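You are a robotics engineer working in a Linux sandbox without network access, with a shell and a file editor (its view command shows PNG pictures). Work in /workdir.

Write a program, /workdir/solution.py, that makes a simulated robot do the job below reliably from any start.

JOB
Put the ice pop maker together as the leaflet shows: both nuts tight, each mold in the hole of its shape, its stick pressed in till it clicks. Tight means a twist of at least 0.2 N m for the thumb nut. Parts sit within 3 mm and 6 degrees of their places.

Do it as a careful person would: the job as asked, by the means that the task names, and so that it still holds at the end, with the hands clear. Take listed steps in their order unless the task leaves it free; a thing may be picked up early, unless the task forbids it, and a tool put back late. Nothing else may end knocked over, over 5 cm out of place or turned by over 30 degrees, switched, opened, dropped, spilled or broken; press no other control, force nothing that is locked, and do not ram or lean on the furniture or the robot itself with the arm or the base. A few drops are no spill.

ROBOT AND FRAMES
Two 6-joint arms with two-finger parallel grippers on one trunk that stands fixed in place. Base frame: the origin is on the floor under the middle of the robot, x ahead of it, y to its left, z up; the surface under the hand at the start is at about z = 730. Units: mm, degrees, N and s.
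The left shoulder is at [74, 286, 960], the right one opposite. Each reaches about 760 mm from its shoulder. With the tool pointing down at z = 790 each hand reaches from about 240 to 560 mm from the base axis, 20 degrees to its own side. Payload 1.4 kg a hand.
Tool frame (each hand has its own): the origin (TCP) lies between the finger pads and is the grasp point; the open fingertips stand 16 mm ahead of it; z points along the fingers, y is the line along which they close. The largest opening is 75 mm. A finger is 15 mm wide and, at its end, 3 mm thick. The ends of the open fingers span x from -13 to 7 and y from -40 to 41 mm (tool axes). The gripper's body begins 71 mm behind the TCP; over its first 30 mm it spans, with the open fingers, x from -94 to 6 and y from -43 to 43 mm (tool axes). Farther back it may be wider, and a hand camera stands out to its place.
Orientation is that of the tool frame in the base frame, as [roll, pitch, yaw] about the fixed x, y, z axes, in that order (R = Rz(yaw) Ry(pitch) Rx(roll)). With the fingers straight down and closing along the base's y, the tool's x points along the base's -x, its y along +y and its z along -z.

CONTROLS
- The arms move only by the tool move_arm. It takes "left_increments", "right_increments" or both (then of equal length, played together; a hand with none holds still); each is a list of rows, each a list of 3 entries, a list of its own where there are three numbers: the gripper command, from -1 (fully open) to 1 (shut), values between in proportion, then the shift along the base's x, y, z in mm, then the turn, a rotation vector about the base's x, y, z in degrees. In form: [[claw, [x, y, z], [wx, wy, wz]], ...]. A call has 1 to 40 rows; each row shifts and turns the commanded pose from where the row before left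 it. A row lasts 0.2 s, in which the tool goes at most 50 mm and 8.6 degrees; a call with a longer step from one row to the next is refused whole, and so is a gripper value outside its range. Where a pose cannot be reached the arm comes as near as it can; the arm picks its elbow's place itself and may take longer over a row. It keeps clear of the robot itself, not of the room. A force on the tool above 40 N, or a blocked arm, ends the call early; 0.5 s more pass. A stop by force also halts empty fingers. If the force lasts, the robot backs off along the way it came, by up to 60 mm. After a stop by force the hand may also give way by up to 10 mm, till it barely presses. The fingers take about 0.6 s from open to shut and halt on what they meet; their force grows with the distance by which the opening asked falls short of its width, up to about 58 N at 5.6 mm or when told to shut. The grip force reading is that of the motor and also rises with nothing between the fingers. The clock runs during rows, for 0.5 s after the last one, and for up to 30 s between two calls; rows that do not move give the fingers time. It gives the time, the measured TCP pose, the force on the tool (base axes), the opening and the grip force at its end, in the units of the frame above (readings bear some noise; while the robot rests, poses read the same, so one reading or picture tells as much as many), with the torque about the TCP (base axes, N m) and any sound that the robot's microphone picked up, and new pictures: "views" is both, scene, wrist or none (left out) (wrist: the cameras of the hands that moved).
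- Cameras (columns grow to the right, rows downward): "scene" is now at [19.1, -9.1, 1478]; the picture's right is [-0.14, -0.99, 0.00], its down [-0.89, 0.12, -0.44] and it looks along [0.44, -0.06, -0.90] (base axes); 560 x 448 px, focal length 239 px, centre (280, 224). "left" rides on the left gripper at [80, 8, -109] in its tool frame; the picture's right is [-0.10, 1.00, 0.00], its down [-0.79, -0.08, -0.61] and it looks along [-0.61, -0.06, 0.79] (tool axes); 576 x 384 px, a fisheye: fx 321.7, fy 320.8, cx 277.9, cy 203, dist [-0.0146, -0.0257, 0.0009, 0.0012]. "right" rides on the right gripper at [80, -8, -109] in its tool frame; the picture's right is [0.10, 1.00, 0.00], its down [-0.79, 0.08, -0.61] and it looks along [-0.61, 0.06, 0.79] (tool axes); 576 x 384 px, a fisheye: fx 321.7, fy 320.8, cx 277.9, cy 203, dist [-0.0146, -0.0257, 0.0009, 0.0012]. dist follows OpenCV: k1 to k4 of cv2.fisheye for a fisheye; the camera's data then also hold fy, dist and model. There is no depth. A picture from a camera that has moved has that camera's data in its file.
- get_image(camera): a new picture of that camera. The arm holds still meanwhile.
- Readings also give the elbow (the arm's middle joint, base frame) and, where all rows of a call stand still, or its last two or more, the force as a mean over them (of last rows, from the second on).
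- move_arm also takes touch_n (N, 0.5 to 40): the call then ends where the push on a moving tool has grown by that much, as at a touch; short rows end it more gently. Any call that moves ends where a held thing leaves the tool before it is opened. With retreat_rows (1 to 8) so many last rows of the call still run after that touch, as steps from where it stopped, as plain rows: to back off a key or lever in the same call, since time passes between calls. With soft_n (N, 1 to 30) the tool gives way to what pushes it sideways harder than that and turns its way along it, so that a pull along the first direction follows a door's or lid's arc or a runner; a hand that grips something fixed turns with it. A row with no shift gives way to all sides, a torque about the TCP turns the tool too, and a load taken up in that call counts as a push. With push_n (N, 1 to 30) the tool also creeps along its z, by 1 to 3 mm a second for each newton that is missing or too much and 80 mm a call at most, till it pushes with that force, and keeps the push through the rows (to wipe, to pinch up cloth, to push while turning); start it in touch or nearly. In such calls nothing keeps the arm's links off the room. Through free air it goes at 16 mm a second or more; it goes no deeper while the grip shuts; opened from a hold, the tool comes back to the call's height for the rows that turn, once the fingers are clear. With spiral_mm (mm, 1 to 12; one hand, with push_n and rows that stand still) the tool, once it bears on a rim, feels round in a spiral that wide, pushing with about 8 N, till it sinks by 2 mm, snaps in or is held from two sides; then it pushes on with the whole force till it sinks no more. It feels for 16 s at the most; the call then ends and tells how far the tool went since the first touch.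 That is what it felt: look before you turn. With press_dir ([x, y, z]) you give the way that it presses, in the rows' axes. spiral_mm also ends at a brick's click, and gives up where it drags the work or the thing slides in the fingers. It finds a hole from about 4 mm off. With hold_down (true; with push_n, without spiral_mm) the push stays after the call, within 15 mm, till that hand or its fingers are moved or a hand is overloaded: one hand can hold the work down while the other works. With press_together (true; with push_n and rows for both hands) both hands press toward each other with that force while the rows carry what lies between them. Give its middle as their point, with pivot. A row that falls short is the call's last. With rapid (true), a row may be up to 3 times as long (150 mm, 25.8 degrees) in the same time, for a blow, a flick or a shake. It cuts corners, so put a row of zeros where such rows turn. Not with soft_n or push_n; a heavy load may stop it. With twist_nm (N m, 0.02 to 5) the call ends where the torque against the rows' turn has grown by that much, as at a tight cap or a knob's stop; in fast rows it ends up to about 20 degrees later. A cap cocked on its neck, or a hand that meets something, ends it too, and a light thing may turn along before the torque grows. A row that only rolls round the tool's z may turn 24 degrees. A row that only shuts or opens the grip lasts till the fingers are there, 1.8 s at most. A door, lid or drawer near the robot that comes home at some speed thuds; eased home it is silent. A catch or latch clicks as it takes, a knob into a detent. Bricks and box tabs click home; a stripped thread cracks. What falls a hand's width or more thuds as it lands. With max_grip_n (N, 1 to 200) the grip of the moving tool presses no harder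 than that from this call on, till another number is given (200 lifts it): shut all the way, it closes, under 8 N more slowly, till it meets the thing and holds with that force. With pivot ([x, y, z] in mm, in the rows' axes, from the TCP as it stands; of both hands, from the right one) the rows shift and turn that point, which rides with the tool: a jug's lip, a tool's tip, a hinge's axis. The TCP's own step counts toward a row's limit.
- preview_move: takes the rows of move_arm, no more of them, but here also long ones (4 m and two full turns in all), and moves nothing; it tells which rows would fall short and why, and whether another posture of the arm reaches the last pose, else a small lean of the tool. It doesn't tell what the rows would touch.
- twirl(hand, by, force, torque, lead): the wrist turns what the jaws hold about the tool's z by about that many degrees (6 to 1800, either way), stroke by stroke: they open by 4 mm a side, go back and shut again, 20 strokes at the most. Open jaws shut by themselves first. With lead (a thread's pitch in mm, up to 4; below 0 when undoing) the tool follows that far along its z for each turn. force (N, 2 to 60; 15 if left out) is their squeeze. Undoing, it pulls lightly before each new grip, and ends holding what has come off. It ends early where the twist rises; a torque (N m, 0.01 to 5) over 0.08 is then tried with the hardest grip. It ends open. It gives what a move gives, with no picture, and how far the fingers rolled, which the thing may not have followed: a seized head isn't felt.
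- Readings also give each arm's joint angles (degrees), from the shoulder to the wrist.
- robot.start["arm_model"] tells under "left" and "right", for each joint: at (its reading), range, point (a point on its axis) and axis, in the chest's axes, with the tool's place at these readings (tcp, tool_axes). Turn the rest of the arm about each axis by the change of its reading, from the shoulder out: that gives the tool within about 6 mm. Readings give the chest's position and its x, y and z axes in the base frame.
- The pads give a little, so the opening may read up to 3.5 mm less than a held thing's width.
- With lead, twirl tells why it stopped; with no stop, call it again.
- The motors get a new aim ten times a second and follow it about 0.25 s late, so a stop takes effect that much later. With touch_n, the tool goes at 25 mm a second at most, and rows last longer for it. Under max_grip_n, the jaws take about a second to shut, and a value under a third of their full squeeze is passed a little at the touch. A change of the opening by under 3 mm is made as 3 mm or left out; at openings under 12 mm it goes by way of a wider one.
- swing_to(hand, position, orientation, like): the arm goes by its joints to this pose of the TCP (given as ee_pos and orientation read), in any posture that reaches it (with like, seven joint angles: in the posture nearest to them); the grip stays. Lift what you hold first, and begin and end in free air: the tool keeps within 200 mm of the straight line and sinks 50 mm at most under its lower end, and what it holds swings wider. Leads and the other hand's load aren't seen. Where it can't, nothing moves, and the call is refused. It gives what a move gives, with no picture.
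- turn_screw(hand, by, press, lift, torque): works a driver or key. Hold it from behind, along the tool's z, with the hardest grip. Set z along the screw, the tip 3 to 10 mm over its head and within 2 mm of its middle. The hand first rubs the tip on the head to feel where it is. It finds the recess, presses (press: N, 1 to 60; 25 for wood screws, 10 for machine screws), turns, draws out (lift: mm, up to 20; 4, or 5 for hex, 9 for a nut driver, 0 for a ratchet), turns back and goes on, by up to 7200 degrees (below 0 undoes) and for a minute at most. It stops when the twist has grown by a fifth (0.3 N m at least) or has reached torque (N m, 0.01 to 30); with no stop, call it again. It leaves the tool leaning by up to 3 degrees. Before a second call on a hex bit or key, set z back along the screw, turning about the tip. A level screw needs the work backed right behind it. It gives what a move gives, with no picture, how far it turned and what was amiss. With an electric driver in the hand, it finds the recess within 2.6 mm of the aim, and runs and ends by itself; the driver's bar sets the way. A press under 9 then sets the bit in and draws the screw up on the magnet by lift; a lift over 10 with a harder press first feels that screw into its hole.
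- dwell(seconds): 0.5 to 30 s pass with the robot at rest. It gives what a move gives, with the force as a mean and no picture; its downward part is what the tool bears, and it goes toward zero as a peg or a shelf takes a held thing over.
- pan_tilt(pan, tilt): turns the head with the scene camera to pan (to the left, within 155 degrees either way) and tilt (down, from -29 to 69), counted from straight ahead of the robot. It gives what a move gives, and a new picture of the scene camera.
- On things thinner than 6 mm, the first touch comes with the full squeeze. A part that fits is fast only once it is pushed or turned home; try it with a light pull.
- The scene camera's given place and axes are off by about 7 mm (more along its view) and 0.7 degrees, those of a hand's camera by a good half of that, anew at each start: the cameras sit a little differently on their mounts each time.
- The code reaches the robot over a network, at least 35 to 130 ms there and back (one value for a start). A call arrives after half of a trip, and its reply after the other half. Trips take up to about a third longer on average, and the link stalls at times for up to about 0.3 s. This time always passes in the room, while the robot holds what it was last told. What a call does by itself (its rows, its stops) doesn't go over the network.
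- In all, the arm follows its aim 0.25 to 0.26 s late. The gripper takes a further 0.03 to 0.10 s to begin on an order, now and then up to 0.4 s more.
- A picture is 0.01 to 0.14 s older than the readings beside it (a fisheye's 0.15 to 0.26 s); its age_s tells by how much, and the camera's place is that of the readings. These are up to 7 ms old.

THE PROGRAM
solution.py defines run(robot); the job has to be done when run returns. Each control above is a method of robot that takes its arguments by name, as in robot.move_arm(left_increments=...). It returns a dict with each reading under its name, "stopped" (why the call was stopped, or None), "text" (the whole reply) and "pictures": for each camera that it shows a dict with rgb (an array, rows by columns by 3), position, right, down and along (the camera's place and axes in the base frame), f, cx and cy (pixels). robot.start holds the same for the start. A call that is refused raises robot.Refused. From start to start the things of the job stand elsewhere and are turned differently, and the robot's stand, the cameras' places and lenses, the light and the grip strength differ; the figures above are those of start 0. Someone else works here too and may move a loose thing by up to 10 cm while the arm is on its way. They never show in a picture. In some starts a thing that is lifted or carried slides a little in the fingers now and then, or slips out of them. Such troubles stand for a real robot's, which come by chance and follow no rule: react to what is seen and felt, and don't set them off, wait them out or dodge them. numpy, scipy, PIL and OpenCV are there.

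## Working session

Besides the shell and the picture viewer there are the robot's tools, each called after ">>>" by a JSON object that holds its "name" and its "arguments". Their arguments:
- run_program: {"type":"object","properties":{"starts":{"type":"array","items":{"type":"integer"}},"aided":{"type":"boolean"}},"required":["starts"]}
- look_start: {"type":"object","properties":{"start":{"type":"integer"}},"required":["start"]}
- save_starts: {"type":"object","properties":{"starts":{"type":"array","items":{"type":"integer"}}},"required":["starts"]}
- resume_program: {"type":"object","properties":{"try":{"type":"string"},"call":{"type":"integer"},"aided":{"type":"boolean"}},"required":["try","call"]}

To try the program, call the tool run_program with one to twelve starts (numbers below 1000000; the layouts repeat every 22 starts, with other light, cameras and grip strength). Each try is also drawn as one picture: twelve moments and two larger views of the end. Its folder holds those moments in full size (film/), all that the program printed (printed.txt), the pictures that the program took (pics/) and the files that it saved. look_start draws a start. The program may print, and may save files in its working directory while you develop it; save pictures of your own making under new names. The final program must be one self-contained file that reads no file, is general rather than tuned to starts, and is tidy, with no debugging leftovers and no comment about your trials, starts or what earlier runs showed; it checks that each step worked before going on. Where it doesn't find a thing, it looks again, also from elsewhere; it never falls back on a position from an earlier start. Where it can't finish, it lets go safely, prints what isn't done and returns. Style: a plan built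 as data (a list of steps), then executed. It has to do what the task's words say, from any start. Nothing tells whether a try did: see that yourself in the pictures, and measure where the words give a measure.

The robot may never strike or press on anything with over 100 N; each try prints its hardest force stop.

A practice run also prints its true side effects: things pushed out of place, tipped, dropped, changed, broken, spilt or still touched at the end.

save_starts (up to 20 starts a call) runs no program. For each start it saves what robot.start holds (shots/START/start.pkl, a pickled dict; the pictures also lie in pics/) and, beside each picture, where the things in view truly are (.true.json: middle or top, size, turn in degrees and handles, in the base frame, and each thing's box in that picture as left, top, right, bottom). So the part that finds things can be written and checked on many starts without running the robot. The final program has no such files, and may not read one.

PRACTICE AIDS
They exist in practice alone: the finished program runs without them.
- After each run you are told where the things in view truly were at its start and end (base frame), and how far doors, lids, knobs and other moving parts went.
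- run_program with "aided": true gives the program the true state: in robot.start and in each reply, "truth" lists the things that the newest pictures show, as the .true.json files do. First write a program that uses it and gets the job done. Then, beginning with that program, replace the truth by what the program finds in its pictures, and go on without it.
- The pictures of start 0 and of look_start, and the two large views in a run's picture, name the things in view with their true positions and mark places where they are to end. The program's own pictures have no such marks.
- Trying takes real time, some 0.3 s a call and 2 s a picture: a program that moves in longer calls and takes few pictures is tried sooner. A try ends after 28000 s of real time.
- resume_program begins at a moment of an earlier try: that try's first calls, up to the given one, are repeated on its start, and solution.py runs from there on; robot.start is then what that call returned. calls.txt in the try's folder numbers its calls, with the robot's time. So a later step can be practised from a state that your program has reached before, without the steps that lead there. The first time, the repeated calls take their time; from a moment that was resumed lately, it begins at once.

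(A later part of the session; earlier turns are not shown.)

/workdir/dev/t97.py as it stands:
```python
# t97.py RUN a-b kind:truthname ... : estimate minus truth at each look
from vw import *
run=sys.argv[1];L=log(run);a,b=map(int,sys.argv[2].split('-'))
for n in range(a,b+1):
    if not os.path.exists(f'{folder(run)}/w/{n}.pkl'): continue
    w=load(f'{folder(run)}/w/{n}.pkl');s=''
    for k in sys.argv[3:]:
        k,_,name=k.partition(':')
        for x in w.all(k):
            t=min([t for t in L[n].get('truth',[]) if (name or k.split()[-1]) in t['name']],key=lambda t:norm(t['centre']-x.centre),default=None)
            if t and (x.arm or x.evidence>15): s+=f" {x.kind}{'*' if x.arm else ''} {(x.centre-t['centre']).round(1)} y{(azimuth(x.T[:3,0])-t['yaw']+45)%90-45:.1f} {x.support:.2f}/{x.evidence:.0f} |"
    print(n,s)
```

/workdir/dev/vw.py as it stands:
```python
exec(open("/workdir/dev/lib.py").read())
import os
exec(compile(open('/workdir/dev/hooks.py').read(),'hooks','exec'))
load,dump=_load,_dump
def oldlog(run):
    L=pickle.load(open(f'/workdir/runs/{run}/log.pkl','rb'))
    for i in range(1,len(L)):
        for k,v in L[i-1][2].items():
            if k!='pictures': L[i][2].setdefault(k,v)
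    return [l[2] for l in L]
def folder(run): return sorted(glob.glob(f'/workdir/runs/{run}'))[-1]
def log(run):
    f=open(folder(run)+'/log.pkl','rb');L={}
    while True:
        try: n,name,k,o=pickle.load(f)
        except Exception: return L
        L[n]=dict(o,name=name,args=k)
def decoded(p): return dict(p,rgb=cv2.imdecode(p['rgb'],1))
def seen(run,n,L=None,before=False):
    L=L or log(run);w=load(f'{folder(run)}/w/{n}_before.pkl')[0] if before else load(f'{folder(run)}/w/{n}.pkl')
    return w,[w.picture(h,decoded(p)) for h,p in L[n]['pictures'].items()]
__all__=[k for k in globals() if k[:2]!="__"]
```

```bash
cd /workdir; cat src/l_handling.py; cat src/k_seats.py
```

```text
# ------------------------------------------------------------------ taking, carrying and letting go

GRIP_FORCE = {"base": 50, "rack": 50, "stand": 50, "plate": 200, "nut": 40, "mold": 25, "stick": 50}
NUDGED = np.array([1.5, 1.5, 0.3, 0.5, 0.5, 2.5])


def sliding_room(world, body, by, riders=()):
    """The least room that a thing has while it slides along the table by so much."""
    space = Space(world, "left", [body, *riders], alone=True)
    space.floor -= 50
    return space.piece_room(body.shape, shifted(body.T, along([by], 20))).min()


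class Handler(Surveyor):
    """Takes things and moves them."""

    whim, rack_place = 0.0, None

    def confirm(self, body, hand):
        """Looks at a thing that is about to be taken, and makes sure that it is where it was."""
        world, before = self.world, body.T
        world.loosen([body], NUDGED)
        pictures = self.look(hand)
        wanted = 0.65 if body.kind == "nut" and self.whim < 1 else 0.5
        if body.support < wanted and not body.arm and not body.home:
            world.refit(pictures, body)
            body.doubted |= body.evidence > 20 and body.support < 0.4
        self.expect_no_surprise()
        self.check_bore(body, pictures)
        if norm(gap(before, body.T)[0]) > 10 or angle(before[:3, 2], body.T[:3, 2]) > 8:
            body.doubted |= body.kind == "nut" and not body.arm and not body.home
            raise Failure(f"the {body.kind} has moved")

    def check_bore(self, body, pictures):
        if body.kind == "nut" and self.world.turn_up(pictures, body):
            raise Failure("the nut is the other way up")

    def disturb(self, body):
        """Takes in that the fingers may have shifted a thing, which is then looked for anew if it lies loose."""
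        self.world.loosen([body], 2 * NUDGED)
        if not body.arm and not body.home:
            body.doubted = True
            self.world.loosen([self.world.one("rack")], NUDGED * LEVEL)

    def widest(self, body, hand, local, least):
        """The widest opening from the least up with which the fingers have room on their way in."""
        openings = np.minimum(least + np.array([14, 9, 4, 0]), FULL_OPEN)
        space = Space(self.world, hand, [body])
        room = np.min([space.room(np.tile(backed(body.T @ local, distance), (4, 1, 1)), openings)
                       for distance in (0, 15, 32, STAND_OFF)], 0)
        return openings[np.minimum(room, (openings - least) / 2 + 4.5).argmax()]

    def reach(self, body, hand, local, opening):
        """Brings the open fingers round a thing, to a pose in its frame."""
        arm, self.openings[hand] = self.arms[hand], opening
        self.travel(hand, backed(body.T @ local, STAND_OFF), alone=not body.arm)
        self.confirm(body, hand)
        self.slide(hand, backed(body.T @ local, 32))
        self.settle(hand, backed(body.T @ local, 26), 1.5, 1.0, 1)
        if norm(gap(arm.T, backed(body.T @ local, 26))[0]) > 8:
            self.relax(hand)
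            self.slide(hand, backed(arm.T, 30), pace=8)
            self.world.shake(2)
            raise Failure(f"the {hand} arm is held up on its way to the {body.kind}")
        self.slide(hand, body.T @ local, pace=5)
        self.settle(hand, body.T @ local, 1.5, 1.2, 4)
        if norm(gap(arm.reading, self.aims[hand])[0]) < 10:
            self.settle(hand, body.T @ local, 3, 3, 2)
        if norm(gap(arm.T, body.T @ local)[0]) > 5:
            self.disturb(body)
            raise Failure(f"the {hand} hand does not get to the {body.kind}")

    def pinch(self, body, hold):
        """Brings the fingers round a thing and shuts them on it; higher up if they meet a mold's collar."""
        hand, arm = hold.hand, self.arms[hold.hand]
        local, least = hold.askew or (hold.T, hold.width + AJAR)
        self.reach(body, hand, local, self.widest(body, hand, local, least))
        self.open_to(hand, 0, max_grip_n=GRIP_FORCE[family(body.kind)])
        if family(body.kind) == "mold" and hold.T[2, 3] > COLLAR and arm.opening > hold.width + 3.5:
            self.open_to(hand, arm.opening + AJAR)
            self.settle(hand, arm.T @ pose(at=3.5 * hold.T[2, :3]), 1.5, 1.2, 2)
            self.open_to(hand, 0)
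        if not max(hold.width - 5, 0.8) < arm.opening < hold.width + 3.5:
            self.disturb(body)
            raise Failure(f"the {body.kind} is not between the fingers")

    def note_held(self, body, hold):
        """Takes in that the fingers have shut on a thing, which centres it and turns it flat to them."""
        world, arm = self.world, self.arms[hold.hand]
        T, axes, pad = arm.T @ invert(hold.T), arm.T[:3, :3], apply(arm.T, PAD)
        if hold.askew:
            world.put(body, T, np.array([2.5, 1, 2.5, 3, 6, 3]), arm, axes, pad)
        else:
            world.pass_to(body, arm)
            world.loosen([body], np.array([0.4, 3, 0.4, 3, 1.5, 3]), axes, pad)
            world.tie(body, T, arm, np.array([4, 0.3, 4, 0.4, 6, 0.4]), axes, pad)

    def check_hold(self, body, wary=False):
        """Makes sure by a picture how a thing lies in the fingers."""
        pictures = self.look(body.arm.hand, wary)
        self.expect_no_surprise()
        self.check_bore(body, pictures)

    def take(self, body, hold):
        """Takes a thing out of its place; if it is caught on the way, it is put back."""
        hand, arm, way = hold.hand, self.arms[hold.hand], hold.exit
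        self.pinch(body, hold)
        self.note_held(body, hold)
        body.home = None
        if hold.askew:
            self.relax(hand)
            self.look(hand)
        if hold.askew or body.T[2, 2] < 0.97:
            way = Planner(self.world, body).way_out() or way
        poses = [arm.T, *shifted(arm.T, along([unit(way[0]) * min(norm(way[0]), 7), *way], 30))]
        for count, T in enumerate(poses[1:]):
            self.slide(hand, T, pace=7, rest=0)
            lag = gap(arm.reading, self.aims[hand])[0]
            if norm(lag[:2]) > 12 or lag[2] > 20:
                self.relax(hand)
                for back in poses[count::-1]:
                    self.slide(hand, back, pace=7, rest=0)
                self.let_go(hand)
                self.disturb(body)
                raise Failure(f"the {body.kind} is caught on its way out")
        self.check_hold(body)

    def let_go(self, hand):
        """Opens the fingers and draws them back."""
        arm = self.arms[hand]
        self.world.jolt(arm)
        if arm.load:
            self.world.pass_to(arm.load, None)
        self.open_to(hand, arm.opening + AJAR + 2)
        self.slide(hand, backed(arm.T, 50), pace=8)

    def hand_over(self, body, leg):
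        giver = body.arm.hand
        self.travel(giver, leg.T @ invert(body.grip))
        self.check_hold(body)
        self.pinch(body, leg.next)
        self.note_held(body, leg.next)
        self.let_go(giver)
        self.world.jolt(body.arm)
        self.park(giver)
        self.check_hold(body)

    def put_down(self, body, T):
        """Sets a held thing down on a flat place."""
        hand = body.arm.hand
        self.travel(hand, shifted(T, 30 * Z) @ invert(body.grip))
        self.look(hand)
        self.line_up(body, shifted(T, 6 * Z), 3)
        self.lower(hand, body.T[2, 3] - T[2, 3] + 3)
        self.let_go(hand)
        rest = shifted(T, (body.T[:3, 3] - T[:3, 3]) * (1, 1, 0))
        self.world.put(body, rest, np.array([3, 3, 1, 1, 1, 4] if T[2, 2] > 0.99 else [4, 4, 3, 6, 6, 6]))
        self.look(hand)

    def lay_aside(self, body):
        """Frees the hand that holds a thing, by putting the thing wherever it can rest."""
        planner = Planner(self.world, body)
        T = planner.resting_place(planner.held())
        if T is None:
            raise Failure(f"there is no place to put the {body.kind} down")
        self.put_down(body, T)

    def nudge(self, body, hold):
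        """Pushes a thing along with the fingertips, after which it has to be found anew."""
        arm, (by,) = self.arms[hold.hand], hold.exit
        self.reach(body, hold.hand, hold.T, hold.width)
        start = arm.T
        for step in along([by], 20):
            self.slide(hold.hand, shifted(start, step), pace=4)
        body.T, body.doubted = shifted(body.T, (arm.T - start)[:3, 3] * (1, 1, 0) - 5 * unit(by)), True
        self.world.loosen([body], 4 * NUDGED)
        self.slide(hold.hand, shifted(arm.T, -5 * unit(by)))
        self.slide(hold.hand, backed(arm.T, 50), pace=8)
        raise Failure(f"the {body.kind} had to be pushed into the open")

    def drag(self, body, near, by, riders=()):
        """Slides the base or the rack along the table by a socket near a point, with what rides on it."""
        every, holds, group = grasps_of(body.kind), [], [body, *riders]
        poses, openings = body.T @ every.poses, every.widths + AJAR
        for hand in HANDS:
            costs = hardship(Space(self.world, hand, alone=True), [poses, backed(poses, STAND_OFF)], openings)
            stages = [shifted(poses, by / 2), shifted(poses, by), backed(shifted(poses, by), 50)]
            costs += hardship(Space(self.world, hand, group, alone=True), stages, openings)
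            costs += every.costs + poses[:, 2, 2] + norm(poses[:, :3, 3] - near) / 100
            costs += self.whim * CHANCE.random(len(costs))
            holds += [Hold(hand, every.poses[i], every.widths[i], costs[i]) for i in best_of(costs, poses, 1)]
        if not holds:
            raise Failure(f"no hand reaches the {body.kind}")
        hold = min(holds, key=lambda hold: hold.cost)
        hand, arm = hold.hand, self.arms[hold.hand]
        self.pinch(body, hold)
        start = arm.T
        for pace in (6, 3):
            self.slide(hand, shifted(start, by), pace)
        for each in group:
            each.T = twist(np.concatenate(gap(start, arm.T)) * LEVEL, start[:3, 3]) @ each.T
        self.world.loosen(group, np.array([2, 2, 0.1, 0.05, 0.05, 3]), about=arm.T[:3, 3])
        self.relax(hand)
        self.let_go(hand)
        self.look(hand)
        self.expect_no_surprise()

    def cargo(self, rack):
        """The loose parts that rest on the rack."""
        return [body for body in self.world.bodies if body.kind in PARTS and not body.arm and not body.home
                and (abs(apply(invert(rack.T), body.centre)[:2]) < 115).all()]

    def draw_rack(self, part, cost):
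        """Slides the rack nearer, if a part on it costs much less to take then; tells whether it did."""
        world, rack = self.world, self.world.one("rack")
        cargo, by = self.cargo(rack), (world.table[0, 0] + 70 - rack.T[0, 3]) * X
        if part not in cargo or norm(by) < 50 or self.whim > 2:
            return False
        with imagined([rack, *cargo], by):
            if Planner(world, part).least_cost() > min(cost - 2.5, HARD):
                return False
        if sliding_room(world, rack, by, cargo) < 8:
            if self.whim < 1:
                raise Failure("other things lie in the way of the rack")
            return False
        self.rack_place = self.rack_place or tuple(rack.T[:3, 3])
        self.drag(rack, rack.centre, by, cargo)
        return True

    def fetch(self, bodies, seat):
        """Gets one of some parts into a hand that can seat it; gives the part and its pose in the seat."""
        for load in [arm.load for arm in self.arms.values() if arm.load and arm.load not in bodies]:
            self.lay_aside(load)
        bodies = [body for body in bodies if body.arm] or bodies
        for _ in range(7):
            legs = [(body, Planner(self.world, body, self.whim).leg(seat)) for body in bodies]
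            body, leg = min(legs, key=lambda each: each[1].cost if each[1] else np.inf)
            cost = leg.hold.cost + 2 * min(self.whim, 1) if leg and leg.to != "nudge" else np.inf
            if cost > HARD and self.draw_rack(body, cost):
                continue
            if not leg:
                break
            bodies = [body]
            if leg.to == "nudge":
                self.nudge(body, leg.hold)
            if not body.arm:
                self.take(body, leg.hold)
                shift, rotation = gap(leg.hold.T, invert(body.grip))
                if norm(shift) > 6 or norm(rotation) > 10:
                    continue
            if leg.to == "seat":
                return body, leg.T
            if leg.to == "over":
                self.hand_over(body, leg)
            else:
                self.put_down(body, leg.T)
        raise Failure(f"no way is found to bring the {bodies[0].kind} to its place")

    def withdraw(self, hand):
        """Gets a hand out of a tight spot, back along its fingers or upward."""
        arm, space = self.arms[hand], Space(self.world, hand)
        load = arm.load and (arm.load.shape, arm.load.grip)
        if not load and self.openings[hand] == 0:
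            self.relax(hand)
            self.open_to(hand, arm.opening + AJAR + 5)
        if space.room([arm.T], load=load)[0] > 12:
            return
        plain, aslant = [Z] if load else [-arm.T[:3, 2], Z], unit(rot(Z, range(0, 360, 45)) @ X + Z / 3)
        ways = []
        for bonus, directions in ((8, plain), (0, aslant)):
            for length, direction in itertools.product((50, 90), directions):
                poses = np.array(between(arm.T, shifted(arm.T, length * direction), 10, 9))
                if arm.solve(poses)[1].min() > 1:
                    room = space.room(poses, load=load)
                    ways.append((bonus + min(room[-1], 15) + 3 * min(room.min(), 6), poses[-1]))
        if ways:
            self.slide(hand, max(ways, key=lambda way: way[0])[1], pace=7)

    def off_by(self, body, T, level):
        """How far a thing lies sideways from where it would be at pose T, from its underside up to a level."""
        low, high = body.shape.solids[0].low, body.shape.solids[0].high
        corners = block((low[0], high[0]), (low[1], high[1]), (0, level)) * (0.85, 0.5, 1)
        return norm((apply(body.T, corners) - apply(T, corners))[:, :2]).max()

    def line_up(self, body, T, within, level=0.0, tries=6):
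        """Brings a held thing to T, until it lies no more than so far to the side or meets something below."""
        hand = body.arm.hand
        while tries > 0:
            above = max(body.T[2, 3] - T[2, 3] - 12, 0)
            self.slide(hand, shifted(T, above * Z) @ invert(body.grip), pace=6)
            tries -= 0.25 if above else 1
            if self.strain(hand) > 9 or self.off_by(body, T, level) < within and abs(body.T[2, 3] - T[2, 3]) < 2:
                break

    def sink(self, body, T, ease):
        """Lowers a held thing to T by short steps, unless it meets something and the strain grows beyond ease."""
        hand = body.arm.hand
        for _ in range(5):
            above = body.T[2, 3] - T[2, 3]
            if above > 1.5 and self.strain(hand) < ease:
                self.slide(hand, shifted(T, max(above - 7, 0) * Z) @ invert(body.grip), pace=2.5)

    def lower(self, hand, depth):
        """Aims the tool so much lower, less by what it presses on something already."""
        depth -= max(self.strain(hand) - 4, 0)
        self.steer(hand, [shifted(self.aims[hand], -depth * Z)], 3, 9)
# ------------------------------------------------------------------ where the parts belong

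NUT_STARTS, NUT_ENDS, NUT_PINCH = STUD_TOP - 6.5, STAND_TOP + PLATE_TOP, 90.0
WAIST = 42.0  # A flat mold grips the blade of a stick that has less than so far still to go.
TOWARD = {"left": Y, "right": -Y, "far": X, "near": -X}


def turned(at, turns):
    return pose(rot(Z, turns), at)


def farthest(body, points, where):
    """Of some points in a thing's frame, the one that lies most to a side of the table."""
    return max(points, key=lambda point: apply(body.T, point) @ TOWARD[where])


def built_in(world, kind, where):
    for body in world.all(kind):
        if body.home == where:
            return body
    raise Failure(f"the {where} {kind} is not in its place")


def sweep(world, hand, stand):
    """The tool's poses, 4 degrees apart, through which a hand can turn a nut clockwise on a stand."""
    poses = stand.T @ turned((0, 0, NUT_PINCH), -np.arange(0, 720, 4)) @ pose(DOWN, -DOWN @ PAD)
    space = Space(world, hand, alone=True)
    free = (space.arm.solve(poses)[1] > 6) & (space.arm.solve(shifted(poses, 30 * Z))[1] > 2)
    free &= space.room(poses, 40.0) > 3
    runs = [list(run) for is_free, run in itertools.groupby(range(len(poses)), free.__getitem__) if is_free]
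    return poses[max(runs, key=len, default=[])]


def seat_of(world, kind, where):
    form, base = kind.split()[0], world.one("base")
    if kind == "stand":
        at = farthest(base, [(end * STUD_X, 0, SOCKET_FLOOR) for end in (1, -1)], where)
        return Seat(base, turned(at, (0, 180)), [(SOCKET_TOP - SOCKET_FLOOR, 0.7)], 50)
    if kind == "plate":
        return Seat(base, turned((0, 0, SOCKET_FLOOR + STAND_TOP), (0, 180)), [(STUD_TOP - STAND_TOP, 0.7)], 50)
    if kind == "nut":
        stand = built_in(world, "stand", where)
        spans = {hand: len(sweep(world, hand, stand)) for hand in HANDS}
        hands = [hand for hand in HANDS if spans[hand] >= np.clip(max(spans.values()), 15, 35)]
        return Seat(stand, turned(NUT_STARTS * Z, range(0, 360, 30)), [(STUD_TOP - NUT_STARTS, 0.7)], 6, hands)
    plate = built_in(world, "plate", "top")
    if family(kind) == "mold":
        at = farthest(plate, [at for hole, at in HOLES if hole == form], where) + (PLATE_TOP - COLLAR) * Z
        turns = range(0, 360, {"round": 30, "square": 90, "flat": 180}[form])
        return Seat(plate, turned(at, turns), [(COLLAR, 1.5), (14, 1.0)], 62)
    mold = built_in(world, form + " mold", where)
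    lengthwise = azimuth(mold.T[:3, :3].T @ plate.T[:3, 0])
    turn_by = lengthwise if form == "round" else 90 * round(lengthwise / 90)
    poses = turned((MOLD_TOP - CAP) * Z, (turn_by, turn_by + 180))
    if form == "flat":
        return Seat(mold, poses, [(CAP, 1.5)], 50, force=26)
    return Seat(mold, poses, [(CAP, 1.5), (CAP - PLUG + 1, 0.9)], 80)


def rack_seats(world):
    """The holes of the rack in which no stick stands, the nearest first."""
    rack = world.one("rack")
    caps = [apply(stick.T, PLUG * Z) for stick in world.all("stick")]
    return [Seat(rack, turned(at - PLUG * Z, range(0, 360, 30)), [(PLUG, 1.0)], 95)
            for at in RACK_HOLES if all(norm(cap - apply(rack.T, at)) > 25 for cap in caps)]


def misfit(body, seat):
    """How far a part's middle lies beside and over its place in a seat, and how much it leans there."""
    T = invert(seat.parent.T) @ body.T
    off = apply(T, body.shape.centre) - apply(seat.poses[0], body.shape.centre)
    return norm(off[:2]), off[2], angle(T[:3, 2], Z)


def sits(body, seat, margin=1.0):
    beside, over, lean = misfit(body, seat)
    heights = {"stand": (-4, 4), "nut": (NUT_ENDS - NUT_STARTS, 0), "stick": (0, WAIST if seat.force else 2)}
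    if seat.force and over > CAP - PLUG:  # Held by its blade alone, a stick can lean far.
        margin *= 3
    lowest, highest = heights.get(family(body.kind), (0, 0))
    return beside < 6 * margin and lowest - 3 * margin < over < highest + 2.5 * margin and lean < 6 * margin
```

```bash
cd /workdir; for s in 107 58 212; do echo == $s; awk '/place left stand #0/{f=1} /place right stand|place plate/{if(f) exit} f' runs/047_start$s/out.txt | cut -c1-170; done
```

```text
== 107
== [56] t=160.7 cpu=63 place left stand #0
  [56] pinch stand at [ 489. -392.  781.] right w12 z56 t30 c0.1 exit [ 0.  0. 25.]
  [62] pinch -> opening 11.3
  [65] take -> sup 0.62/76 off plan [-0.8  0.1 -0.6 -0.6 -0.8  0.1]
  [65] insert t29
  [78] feel_for -> 0.9 [1.6, 2.4, 1.5]
  [93] feel_for -> 4.8 [-0.7, -3.1, 1.6]
  [113] feel_for -> 2.6 [1.8, 2.5, 2.9]
  [135] feel_for -> 4.0 [1.0, 3.0, 3.7]
  [152] feel_for -> 6.4 [1.6, 2.4, 2.9]
  [174] feel_for -> 6.5 [2.6, 2.4, 1.0]
place left stand, attempt 1: the stand does not go in
== [175] t=392.3 cpu=72 place left stand #1
  [175] hand_over [449. -12. 990.]
  [177] low ['stand 0.01/67']
  [177] pinch stand at [451. -11. 987.] left w12 z12 t70 c0.7 exit None
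place left stand, attempt 2: the stand has moved
== [179] t=408.4 cpu=77 place left stand #2
  [179] insert t36
  [193] insert -> [ 1.9 -0.   0.1]
  [197] set_in -> [ 0.7 -0.2  0.5] sup 0.63/69
== 58
== [132] t=355.7 cpu=178 place left stand #0
  [132] pinch stand at [ 535. -344.  782.] right w12 z56 t45 c0.1 exit [ 0.  0. 25.]
  [139] pinch -> opening 11.2
  [142] take -> sup 0.54/55 off plan [ 1.  -0.5 -0.8  0.1  0.9 -0.1]
  [142] insert t46
  [157] feel_for -> 4.2 [-1.1, -1.7, 1.5]
  [170] feel_for -> 3.5 [-0.3, -0.6, -0.6]
  [187] feel_for -> 3.7 [-1.1, -1.7, 0.6]
  [202] feel_for -> -3.8 [-0.8, -0.5, 0.5]
  [221] feel_for -> 5.7 [0.4, -1.2, 1.2]
  [239] feel_for -> 0.8 [-2.2, -2.2, 1.3]
place left stand, attempt 1: the stand does not go in
== [241] t=549.0 cpu=183 place left stand #1
  [241] insert t46
  [256] feel_for -> 4.6 [-1.3, -2.6, 0.6]
  [265] feel_for -> -6.9 [-0.9, -0.2, -0.4]
  [267] insert -> [1.9 2.3 0.7]
  [271] set_in -> [1.3 0.  1.3] sup 0.59/46
== 212
== [137] t=356.4 cpu=179 place left stand #0
  [137] pinch stand at [ 536. -346.  781.] right w12 z56 t45 c0.1 exit [ 0.  0. 25.]
  [147] pinch -> opening 11.2
  [150] take -> sup 0.54/56 off plan [-0.3  0.6 -1.5  0.2  0.5  0.3]
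  [150] insert t46
  [158] feel_for -> -2.2 [-1.4, -2.0, -0.5]
  [171] feel_for -> 0.5 [-0.5, 0.1, 2.0]
  [184] feel_for -> 0.1 [-2.4, -2.8, 2.7]
  [201] feel_for -> 4.6 [-1.2, -2.0, -0.7]
  [216] feel_for -> -2.1 [-2.3, -1.9, 1.7]
  [230] right hand out of reach, approached as far as the arm can row 2 (row 2: the arm can't take that pose from this posture; short by 4.0 mm and 0.0 degrees)
  [231] right hand out of reach, approached as far as the arm can row 3 (row 3: the arm can't take that pose from this posture; short by 6.0 mm and 0.0 degrees)
  [232] right hand out of reach, approached as far as the arm can row 3 (row 3: the arm can't take that pose from this posture; short by 6.0 mm and 0.0 degrees)
  [233] feel_for -> 3.2 [1.0, 7.3, -0.1]
place left stand, attempt 1: the stand does not go in
== [235] t=509.6 cpu=185 place left stand #1
  [235] hand_over [460.  43. 954.]
  [237] pinch stand at [471.  16. 936.] left w12 z12 t82 c0.7 exit None
  [243] pinch -> opening 11.2
  [247] low ['stand 0.24/45']
  [247] hand_over -> sup 0.24/45 off plan [-0.9 -0.  -0.2 -0.   0.1  0. ]
  [247] hand_over [ 442.  -38. 1037.]
  [249] low ['stand 0.29/53']
  [249] pinch stand at [ 443.  -39. 1030.] right w12 z56 t83 c1.6 exit None
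place left stand, attempt 2: the stand has moved
== [252] t=556.7 cpu=195 place left stand #2
  [252] hand_over [433. -90. 912.]
  [255] pinch stand at [450. -86. 897.] right w12 z36 t74 c1.7 exit None
  [261] pinch -> opening 11.6
  [265] hand_over -> sup 0.59/6 off plan [ 3.4 -0.   5.4 -0.   0.1 -0. ]
  [265] insert t45
  [276] feel_for -> 0.6 [2.0, 2.0, -0.6]
  [297] feel_for -> -4.3 [0.1, -1.7, -0.5]
  [303] feel_for -> 2.8 [-0.4, -2.8, -0.6]
  [303] insert -> [3.8 5.9 0.9]
  [311] set_in -> [3.9 1.5 4.5] sup 0.82/59
```

```bash
cd /workdir/dev; export OMP_NUM_THREADS=1 OPENBLAS_NUM_THREADS=1; python3 t97.py 047_start107 56-197 stand base | cut -c1-260; echo; python3 t97.py 047_start58 132-271 stand base | cut -c1-260
```

```text
56  stand [-0.9  7.5 -0.9] y-0.0 0.47/21 | base [-1.1  7.2  0.9] y-0.1 0.89/313 |
58  stand [-0.8  7.4 -0.6] y-0.0 0.79/68 | stand [-0.9  7.4 -0.8] y0.1 0.82/46 |
65  stand* [0.3 7.4 0.2] y-0.1 0.62/76 |
67  stand* [-2.6  7.8  1. ] y3.4 0.76/73 | base [-1.2  6.9  0.9] y0.1 0.83/170 |
83  stand* [-1.7  9.6  1. ] y3.9 0.72/70 | base [-0.9  7.1  1. ] y0.1 0.80/184 |
98  stand* [-3.6  8.8  3.6] y4.5 0.72/70 | base [-1.   6.9  1.2] y0.2 0.81/189 |
120  stand* [-3.3  9.7  3.8] y4.2 0.71/65 | base [-0.9  7.1  1.3] y0.1 0.81/191 |
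139  stand* [-3.4  9.6  2.9] y4.2 0.70/68 | base [-1.1  6.8  1.2] y0.2 0.74/196 |
160  stand* [-1.6  9.8  2.4] y5.3 0.71/73 | base [-0.9  7.1  1.8] y0.1 0.76/198 |
177  stand* [-3.8  7.3  0.4] y5.4 0.01/67 | base [-0.6  6.8  1.7] y0.3 0.92/72 |
179  stand* [-1.6  4.4  0.3] y-0.9 0.74/53 | base [-0.9  6.6  1.1] y0.1 0.93/297 |
182  stand* [-1.2  6.7  1.2] y0.2 0.57/71 | base [-1.1  6.4  0.9] y0.1 0.81/167 |
197  stand [-1.9  6.5  0.1] y-0.1 0.63/69 | base [-1.3  6.4  0.9] y0.2 0.80/186 |

132  stand [-0.3  6.  -0.3] y-0.1 0.84/53 | stand [-0.3  5.9 -0.2] y0.0 0.71/35 | base [-0.6  5.9  1. ] y-0.3 0.84/171 |
134  stand [-0.3  6.  -0.3] y-0.0 0.84/77 | stand [ 0.1  5.9 -0.3] y-0.1 0.74/53 |
142  stand [-0.3  6.  -0.4] y-0.1 0.71/54 | stand* [ 0.5  6.1 -1.1] y-0.3 0.54/55 |
144  stand* [-1.7  6.1  3.3] y0.1 0.79/39 | base [-0.8  5.6  1.1] y-0.2 0.83/155 |
161  stand* [-2.   5.2  2.8] y-0.2 0.83/38 | base [-0.9  5.5  1.2] y0.1 0.78/144 |
174  stand* [-2.5  5.9  3.1] y0.1 0.81/37 | base [-1.1  5.4  1.4] y0.1 0.81/151 |
193  stand* [-2.5  5.3  3. ] y0.2 0.80/38 | base [-1.5  5.3  1.6] y0.1 0.79/156 |
208  stand* [-4.5  5.3  4.1] y-0.1 0.83/39 | base [-1.1  5.5  1.2] y0.0 0.78/146 |
225  stand* [-3.8  4.7  4.4] y-0.0 0.81/41 | base [-1.5  5.3  1.5] y0.0 0.82/154 |
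243  stand* [-3.9  4.9  4.3] y0.1 0.81/39 | base [-1.3  5.5  1.5] y0.1 0.79/155 |
260  stand* [-4.2  5.   4.4] y0.2 0.82/41 | base [-1.5  5.4  1.6] y0.0 0.79/157 |
271  stand [-3.6  5.5  1.7] y-0.5 0.59/46 | base [-1.3  5.7  1.5] y0.0 0.75/156 |
```

```bash
cd /workdir; cat src/d_world.py
```

```text
# ------------------------------------------------------------------ the estimate of arms and things

LEVEL = np.array([1, 1, 0, 0, 0, 1.0])
SLIP = np.array([0.8, 0.2, 0.8, 0.6, 2.0, 0.6])
BALL = unit(block((-1, 0, 1), (-1, 0, 1), (-1, 0, 1))[np.arange(27) != 13])


def read_pose(reply, hand):
    R = Rotation.from_euler("xyz", reply[hand + "_orientation"], degrees=True).as_matrix()
    return pose(R, reply[hand + "_ee_pos"])


@functools.lru_cache(maxsize=None)
def clouds(shape):
    return [np.vstack([solid.corners, solid.skin(60)[0]]) for solid in shape.solids]


class Arm:
    """An arm's readings, and the errors that lie between them and the truth."""

    FOOT, ZERO, MOUNT, FLEX, PLAY, DRIFT = (slice(6 * k, 6 * k + 6) for k in range(6))
    TYPICAL = np.r_[np.zeros(18), 0, 0.04, 0.03, 0.28, 0.35, 0, 0.135, 0.17, 0.17, 0.14, 0.18, 0.05, np.zeros(6)]
    SPREAD = np.r_[9, 9, 9, 0.7, 0.7, 0.7, 1, 1.2, 1.2, 3, 3, 3, 3, 3, 3, 0.4, 0.4, 0.4,
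                   0, 0.015, 0.02, 0.12, 0.2, 0, 0.04, 0.08, 0.08, 0.06, 0.06, 0.04, 0.04, 0.03, 0.04, 0.07, 0.07, 0.07]
    BENDING = np.array([0.15, 0.15, 0.2, 0.35, 0.35, 0.35])
    MASSES = np.array([1.4, 1.0, 0.45, 0.4, 0.7])

    def __init__(self, hand, first, reply):
        self.hand, self.slot = hand, np.arange(first, first + 36)
        self.errors = self.TYPICAL.copy()
        self.q, self.slack = joints(hand, read_pose(reply, hand))[0], np.zeros(6)
        self.load, self.span = None, 0.0
        self.read(reply)

    def read(self, reply):
        """Takes a reply's readings; returns how far the joints went."""
        self.reading, self.opening = read_pose(reply, self.hand), reply[self.hand + "_gripper_width"]
        travel = joints(self.hand, self.reading)[0] - self.q
        self.q, self.slack = self.q + travel, np.clip(self.slack + travel / 0.135, -1, 1)
        return norm(travel)

    def strains(self, q, slack):
        """The torque of gravity on each joint, and the side of its play at which the joint rests."""
        T, points, axes = links(self.hand, q)
        centres = np.vstack([(points[1:5] + points[2:]) / 2, apply(T, (-40, 0, -90))])
        weights = np.triu(np.tile(self.MASSES, (6, 1)), -1) * 9.81e-3
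        arms = weights @ centres - weights.sum(1)[:, None] * points
        torques = axes[:, 1] * arms[:, 0] - axes[:, 0] * arms[:, 1]
        side = np.tanh(torques / 0.1)
        return torques, side - (1 - abs(side)) * slack

    def bias(self, q, slack):
        torques, side = self.strains(q, slack)
        e = self.errors
        return e[self.ZERO] + e[self.DRIFT] + e[self.FLEX] * torques + e[self.PLAY] * side

    @property
    def foot(self):
        return twist(self.errors[self.FOOT], ARM_FOOT[self.hand])

    def true(self, q, slack):
        return self.foot @ links(self.hand, q + self.bias(q, slack))[0]

    @property
    def T(self):
        return self.true(self.q, self.slack)

    def nearly(self, q):
        """The tool's true poses at some joint readings, near enough for planning."""
        return self.foot @ links(self.hand, q + self.offset)[0]

    def balls(self, q):
        return apply(self.foot, arm_balls(self.hand, q + self.offset).reshape(-1, 3)).reshape(*q.shape[:-1], -1, 3)

    @property
    def offset(self):
        return self.bias(self.q, self.slack)

    def solve(self, T):
        """The joint readings, near enough for planning, at which the tool is truly at T, and their room."""
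        q, room = joints(self.hand, invert(self.foot) @ T)
        q, room = q - self.offset, np.minimum(room, joints(self.hand, T)[1] + 3)
        return q, np.minimum(room, np.minimum(q - JOINT_RANGE[:, 0], JOINT_RANGE[:, 1] - q).min(-1))

    def reading_for(self, T):
        """What the arm will read when its tool has gone from here to the true pose T."""
        true = joints(self.hand, invert(self.foot) @ T)[0]
        way = true - self.q - self.bias(self.q, self.slack)
        slack = np.clip(self.slack + way / 0.06, -1, 1)
        return links(self.hand, true - self.bias(self.q + way, slack))[0]

    def jacobian(self, about):
        """How the errors shift and turn the tool, about a point."""
        _, points, axes = links(self.hand, self.q + self.errors[self.ZERO])
        each = np.c_[np.cross(axes, about - points) * RAD, axes].T
        torques, side = self.strains(self.q, self.slack)
        foot = carried(ARM_FOOT[self.hand], about)
        return np.hstack([foot, each, np.zeros((6, 6)), each * torques, each * side, each])

    def fingers(self):
        return [(FINGERS[side], self.T @ pose(at=Y * side * self.opening / 2)) for side in (1, -1)]


class Body:
    """A thing at pose T. While a hand holds it, grip is its pose in the tool's frame.

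    Evidence is how much of its edges the last pictures should show, support the share that they did show.
    On its way to a seat, goal is its pose there. Once it is built in, home names its place, and alarms counts
    the times that it was doubted there without cause.
    """

    def __init__(self, kind, slot):
        self.kind, self.shape, self.slot = kind, SHAPES[kind], slot
        self.T, self.arm, self.grip = np.eye(4), None, None
        self.support = self.evidence = self.bore = self.alarms = 0.0
        self.doubted, self.clicked, self.goal, self.home = False, False, None, None

    @property
    def centre(self):
        return apply(self.T, self.shape.centre)

    @property
    def merit(self):
        return self.evidence * (self.support - 0.3)


class World:
    """Arms, scene camera and things, with the covariance of their errors (a Kalman filter)."""

    CAMERA = np.arange(72, 78)

    def __init__(self, reply):
        self.arms = {hand: Arm(hand, 36 * k, reply) for k, hand in enumerate(HANDS)}
        self.scene, self.bodies = np.zeros(6), []
        self.table, self.floor = np.array([[150.0, -700], [800, 700]]), TABLE
        self.casts = {name: [] for name in ("scene", *HANDS)}
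        self.P = np.diag(np.r_[Arm.SPREAD, Arm.SPREAD, 5, 5, 8, 0.7, 0.7, 0.7] ** 2)
        self.add("platform", np.eye(4), np.array([1, 1, 2, 0.1, 0.1, 0.1]))

    def read(self, reply):
        for arm in self.arms.values():
            kept, i = math.exp(-arm.read(reply) / 20), arm.slot[Arm.DRIFT]
            arm.errors[Arm.DRIFT] *= kept
            self.P[i] *= kept
            self.P[:, i] *= kept
            self.P[i, i] += (1 - kept ** 2) * Arm.SPREAD[Arm.DRIFT] ** 2
        self.refresh()

    def refresh(self):
        for body in self.bodies:
            if body.arm:
                body.T = body.arm.T @ body.grip

    def all(self, kind):
        return [body for body in self.bodies if kind in body.kind]

    def one(self, kind):
        return next(iter(self.all(kind)), None)

    def add(self, kind, T, spread):
        body = Body(kind, len(self.P) + np.arange(6))
        self.P = np.pad(self.P, (0, 6))
        self.bodies.append(body)
        self.put(body, T, spread)
        return body

    def remove(self, body):
        kept = np.setdiff1d(np.arange(len(self.P)), body.slot)
        self.P = self.P[np.ix_(kept, kept)]
        self.bodies.remove(body)
        for other in self.bodies:
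            other.slot = np.searchsorted(kept, other.slot)

    def put(self, body, T, spread, arm=None, axes=np.eye(3), about=None):
        """Starts a thing's estimate anew, at rest or in an arm's hand."""
        if body.arm and body.arm.load is body:
            body.arm.load = None
        body.T, body.arm = T, arm
        if arm:
            body.grip, arm.load, arm.span = invert(arm.T) @ T, body, arm.opening
        self.P[body.slot] = self.P[:, body.slot] = 0
        self.loosen([body], spread, axes, about)

    def pass_to(self, body, arm):
        """Notes that a thing rides with an arm from now on, or with none."""
        before = self.jacobian(body, body.centre)
        if body.arm and body.arm.load is body:
            body.arm.load = None
        body.arm = arm
        if arm:
            body.grip, arm.load, arm.span = invert(arm.T) @ body.T, body, arm.opening
        after, G = self.jacobian(body, body.centre), np.eye(len(self.P))
        G[body.slot] += np.linalg.solve(after[:, body.slot], before - after)
        self.P = G @ self.P @ G.T

    def tie(self, body, T, holder, spread, axes, about):
        """Takes in that an arm or a thing keeps a thing at T, give or take spread along and about some axes."""
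        H = self.jacobian(body, about)
        if isinstance(holder, Arm):
            H[:, holder.slot] -= holder.jacobian(about)
        else:
            H -= self.jacobian(holder, about)
        way = T @ invert(body.T)
        surprise = np.r_[apply(way, about) - about, turn_of(way[:3, :3])]
        self.learn(in_axes(axes.T) @ H, in_axes(axes.T) @ surprise, spread)

    def jolt(self, arm):
        """Allows that an arm bends under a load, or springs back from one."""
        i = arm.slot[Arm.DRIFT]
        self.P[i, i] += Arm.BENDING ** 2

    def loosen(self, bodies, spread, axes=np.eye(3), about=None):
        """Allows that things may have shifted and turned together by about that much."""
        G = np.zeros((len(self.P), 6))
        for body in bodies:
            lever = carried(bodies[0].centre if about is None else about, body.centre)
            G[body.slot] = in_axes(body.T[:3, :3].T) @ lever @ in_axes(axes) * spread
        self.P += G @ G.T

    def slip(self, body, amount=1):
        """Allows that a held thing has slid in the fingers; a stand's wide faces keep it flat to them."""
        spread = SLIP * (1, 1, 1, 0.15, 1, 0.15) if body.kind == "stand" else SLIP
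        self.loosen([body], amount * spread, body.arm.T[:3, :3], apply(body.arm.T, PAD))

    def jacobian(self, body, about):
        """How the errors shift and turn a thing, about a point."""
        H = np.zeros((6, len(self.P)))
        H[:, body.slot] = carried(body.centre, about) @ in_axes(body.T[:3, :3])
        if body.arm:
            H[:, body.arm.slot] = body.arm.jacobian(about)
        return H

    def camera_jacobian(self, picture, about, moving=True):
        H, arm = np.zeros((6, len(self.P))), self.arms.get(picture.name)
        if arm and moving:
            H[:, arm.slot] = arm.jacobian(about)
        slot = arm.slot[Arm.MOUNT] if arm else self.CAMERA
        H[:, slot] = carried(picture.T[:3, 3], about) @ in_axes(picture.T[:3, :3])
        return H

    def correct(self, change):
        for arm in self.arms.values():
            arm.errors += change[arm.slot]
        self.scene += change[self.CAMERA]
        for body in self.bodies:
            own = twist(change[body.slot], body.shape.centre)
            body.T = body.T @ own
            if body.arm:
                body.grip = body.grip @ own
        self.refresh()

    def learn(self, H, surprise, noise):
        """Takes in that H times the errors is known to be surprise, give or take noise."""
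        gain = np.linalg.solve(H @ self.P @ H.T + np.diag(np.square(noise)), H @ self.P).T
        self.correct(gain @ surprise)
        self.P -= gain @ H @ self.P

    def picture(self, name, data):
        """A picture just taken, with the robot's own parts in it marked."""
        picture = Picture(name, data)
        if name in self.arms:
            arm = self.arms[name]
            picture.q, picture.slack, picture.tool = arm.q, arm.slack, arm.T
            picture.mount = invert(arm.reading) @ picture.told
        self.aim(picture)
        self.mask(picture)
        self.balance(picture)
        return picture

    def balance(self, picture):
        """Takes a camera's colour cast out, going by the robot's own grey parts."""
        if picture.name in self.arms:
            patch = block((7,), np.linspace(8, 13, 5), np.linspace(-50, -28, 12))
            fingers = zip(self.arms[picture.name].fingers(), (1, -1))
            grey = np.vstack([apply(T, patch * (1, side, 1)) for (_, T), side in fingers])
        else:
            grey = block(np.linspace(60, 140, 8), np.linspace(-200, 200, 30), (859,))
        colours = sample(picture.rgb, picture.pixels(grey)[None])[0]
        self.casts[picture.name].append(np.median(colours / (colours.mean(1, keepdims=True) + 1e-3), 0))
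        picture.rgb /= np.median(self.casts[picture.name], 0).clip(0.85, 1.15).astype(np.float32)

    def aim(self, picture):
        arm = self.arms.get(picture.name)
        if arm:
            picture.T = arm.true(picture.q, picture.slack) @ picture.mount @ twist(arm.errors[Arm.MOUNT])
        else:
            picture.T = picture.told @ twist(self.scene)

    def mask(self, picture):
        picture.cover[:] = FAR
        for arm in self.arms.values():
            own = arm.hand == picture.name
            pieces = arm.fingers() + [(PALM, arm.T), (CAMERA, arm.T)][:1 if own else 2]
            picture.hide([apply(T, cloud) for shape, T in pieces for cloud in clouds(shape)], 2 if own else 3)
            if not own:
                picture.hide([centre + BALL * ARM_BALL for centre in arm.balls(arm.q)], 3)

    def sights(self, pictures, bodies, current, with_fingers):
        """For each thing in each picture: the thing, its edges, its pose, and how the errors move it there."""
        for picture in pictures:
            self.aim(picture)
            for body in bodies:
                others = [(other.shape, other.T) for other in self.bodies if other is not body]
                edges = Edges(picture, body.shape, body.T, others)
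                if edges.weights.sum() > 4:
                    H = self.jacobian(body, body.centre) - self.camera_jacobian(picture, body.centre)
                    H[:, :self.CAMERA[-1] + 1] *= current
                    yield body, edges, body.T, H
            if with_fingers and picture.name in self.arms:
                for shape, T in self.arms[picture.name].fingers():
                    bare = copy.copy(picture)
                    bare.cover = np.full_like(picture.cover, FAR)
                    edges = Edges(bare, shape, T, [])
                    edges.keep(edges.by_colour & (shape.points[edges.index, 2] > -25))
                    yield None, edges, T, -self.camera_jacobian(picture, apply(T, shape.centre), moving=False)

    def fit(self, pictures, bodies=None, current=True, with_fingers=False):
        """Refines the estimate by the edges in pictures; those that are not current leave the arms alone."""
        bodies = [body for body in self.bodies if body.kind != "leaflet"] if bodies is None else bodies
        total, limit, absent = np.zeros(len(self.P)), 40.0, []
        for body in bodies:
            body.support = body.evidence = 0.0
        for _ in range(6):
            sights = [sight for sight in self.sights(pictures, bodies, current, with_fingers) if sight[0] not in absent]
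            if not sights:
                self.correct(-total)
                return
            H = np.vstack([np.vstack([sight[3], np.zeros(len(self.P))]) for sight in sights])
            own = [0.12] * 6 if current else [0.6, 0.6, 0.6, 0.3, 0.3, 0.3]
            noise = np.ravel([own + [0.7 if body and body.arm else 0.2] for body, *_ in sights])
            S = H @ self.P @ H.T + np.diag(noise ** 2)
            blocks = [slice(7 * k, 7 * k + 7) for k in range(len(sights))]
            for (_, edges, T, _), k in zip(sights, blocks):
                edges.search(T, S[k, k], limit)
            pull, strength, supports = anneal([sight[1] for sight in sights], blocks, S, H @ total)
            change = self.P @ H.T @ pull - total
            self.correct(change)
            total += change
            moved = max(abs(sight[1].jacobian @ (H[k] @ change)).max() for sight, k in zip(sights, blocks))
            for body in set(sight[0] for sight in sights) - {None}:
                mine = np.array([each for sight, each in zip(sights, supports) if sight[0] is body])
                body.support, body.evidence = mine[:, 0].sum() / mine[:, 1].sum(), mine[:, 1].sum()
            unseen = [body for body in bodies if body not in absent and body.evidence and body.support < 0.3]
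            if limit < 40:
                absent += unseen
            if moved < 1.5 and not unseen:
                break
            limit = float(np.clip(moved, 3, limit / 2))
        self.P -= self.P @ H.T @ np.linalg.solve(np.eye(len(S)) + strength @ S, strength) @ H @ self.P
        self.P = (self.P + self.P.T) / 2
        for picture in pictures:
            self.aim(picture)

    def guesses(self, body):
        """Where else a thing may lie: for each guess, the arguments with which put() starts from it."""
        if body.arm:
            axes, pad = body.arm.T[:3, :3], apply(body.arm.T, PAD)
            slides = [np.r_[7 * way, 0, 0, 0] for way in rot(Y, range(0, 360, 60)) @ X]
            slides += [np.r_[0, 0, 0, degrees * Y] for degrees in (0, 8, -8)]
            return [(twist(in_axes(axes) @ slide, pad) @ body.T, np.array([3, 0.4, 3, 1, 5, 1]), body.arm, axes, pad)
                    for slide in slides]
        if body.kind not in PARTS:
            return [(T, np.array([12, 12, 0.5, 0.1, 0.1, 3]))
                    for T in shifted(body.T, block((0, -35, 35), (0, -25, 25), (0,)))]
        poses = [body.T]
        if body.kind == "nut":  # Its outline is much the same from all sides.
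            own, leans = body.T[:3, 2], ((0, 360), (26, 60), (90, 45))
            for axis in np.vstack([rot(Z, range(0, 360, step)) @ rot(Y, lean) @ Z for lean, step in leans]):
                axis = -axis if axis @ own < -0.5 else axis
                poses.append(twist(np.r_[0, 0, 0, unit(np.cross(own, axis)) * angle(own, axis)], body.centre) @ body.T)
        return [(T, np.array([4, 4, 2, 4, 4, 6])) for T in poses]

    def refit(self, pictures, body, margin=1.3):
        """Seeks the edges of a thing farther off, and takes what is found if it matches clearly better."""
        start, P = body.T, self.P.copy()
        least = min(max(body.support + 0.15, 0.55), 0.74) if body.arm else 0.55
        best = margin * max(body.merit, 0.1 * body.evidence), start, body.grip, body.support, body.evidence, P
        for guess in self.guesses(body):
            self.P = P.copy()
            self.put(body, *guess)
            self.fit(pictures, [body], current=False)
            if body.support > least and body.merit > best[0]:
                best = body.merit, body.T, body.grip, body.support, body.evidence, self.P
        _, body.T, body.grip, body.support, body.evidence, self.P = best
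        body.bore *= max(start[:3, 2] @ body.T[:3, 2], 0)

    def built(self):
        return [body for body in self.bodies if body.home]

    def shake(self, amount=1.0):
        """Allows that the assembly has slid on the table, and rocked on its stands."""
        base, built = self.one("base"), self.built()
        self.loosen([base] + built, amount * np.array([1, 1, 0.05, 0.02, 0.02, 0.5]))
        self.loosen(built, amount * np.array([0.4, 0.4, 0.15, 0.5, 0.2, 0.1]), base.T[:3, :3], base.centre)
        for body in built:
            self.loosen([body], np.full(6, 0.15 * math.sqrt(amount)))

    def visible(self, picture, points):
        eye = picture.T[:3, 3]
        distances, rays = norm(points - eye), unit(points - eye)
        seen = picture.shows(picture.pixels(points), distances)
        for body in self.bodies:
            seen &= depth_of(body.shape, body.T, eye, rays) > distances - 1.5
        return seen

    def coloured(self, picture, body):
        """The share of a thing's visible side that has its colour in a picture."""
        points = apply(body.T, body.shape.skin(120)[0])
        points = points[self.visible(picture, points)]
        if len(points) < 12:
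            return 1.0
        least, drop = COLOURS[body.shape.colour][1:]
        values = feature(body.shape.colour, sample(picture.rgb, picture.pixels(points)[None]))
        return (values > least - drop * (1.2 if body.home else 0.33)).mean()  # No wood lies behind a built-in part.

    def watch(self, pictures):
        """Follows things that have shifted a little, and casts doubt on those that are gone."""
        for _ in range(2):
            evidence = sum(body.evidence for body in self.built())
            if evidence > 60 and sum(body.support * body.evidence for body in self.built()) < 0.5 * evidence:
                self.shake(6)
                self.fit(pictures, [self.one("base")] + self.built())
        for body in self.bodies:
            part = body.kind in PARTS
            if body.kind in FIXTURES or body.evidence < (25 if part else 150) or body.support > 0.35:
                continue
            if body.kind == "stand" and body.home and any(plate.home for plate in self.all("plate")):
                continue  # The plate hides it, and keeps it in its place.
            if not body.arm:
                self.refit(pictures, body)
            if part and body.support < 0.3 and (body.evidence > 45 or body.arm):
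                body.doubted |= min(self.coloured(picture, body) for picture in pictures) < 0.6 / (1 + body.alarms)
            body.doubted |= body.support < 0.15 and not part

    def turn_up(self, pictures, nut):
        """Turns a nut's model over if the pictures show its bore on top; tells whether it did."""
        for picture in pictures:
            eye = apply(invert(nut.T), picture.T[:3, 3])
            under = eye[2] < NUT_TOP / 2
            height = 0 if under else NUT_TOP
            points = apply(nut.T, np.vstack([ring(2 * r, 2 * r, r, height) for r in (1, 3, 8)]))
            pixels_a_mm = abs(eye[2] - height) / (eye @ eye) * picture.focal[0]
            if pixels_a_mm > 0.35 and self.visible(picture, points).all():
                middle, inner, outer = sample(picture.rgb, picture.pixels(points)[None])[0, :, 2].reshape(3, -1)
                dark = min(middle.min(), inner.min()) < 0.62 * np.median(outer)
                nut.bore += pixels_a_mm * (3 if dark else -1) * (1 if under else -1)
        if nut.bore < 0:
            self.put(nut, nut.T @ pose(rot(X, 180), NUT_TOP * Z), np.array([1, 1, 1, 2, 2, 2.0]), nut.arm)
            nut.bore *= -1
            return True
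        return False


def anneal(all_edges, blocks, S, already):
    """Matches edges ever more strictly. S is the covariance of their shifts, already what was applied."""
    shift, strength, drive = np.zeros(len(S)), np.zeros_like(S), np.zeros(len(S))
    for share in np.linspace(0, 1, 9):
        supports = []
        for edges, k in zip(all_edges, blocks):
            J, spread = edges.jacobian, (0.55 * edges.reach) ** (1 - share) * 0.7 ** share
            found, weights = edges.match(J @ shift[k], spread)
            supports.append((weights.sum(), edges.weights.sum()))
            weights = weights * ramp(weights.sum() / edges.weights.sum(), 0.15, 0.5) / spread ** 2
            strength[k, k] = J.T @ (J * weights[:, None])
            drive[k] = J.T @ (weights * found) + strength[k, k] @ already[k]
        pull = np.linalg.solve(np.eye(len(S)) + strength @ S, drive)
        shift = S @ pull - already
    return pull, strength, supports
```

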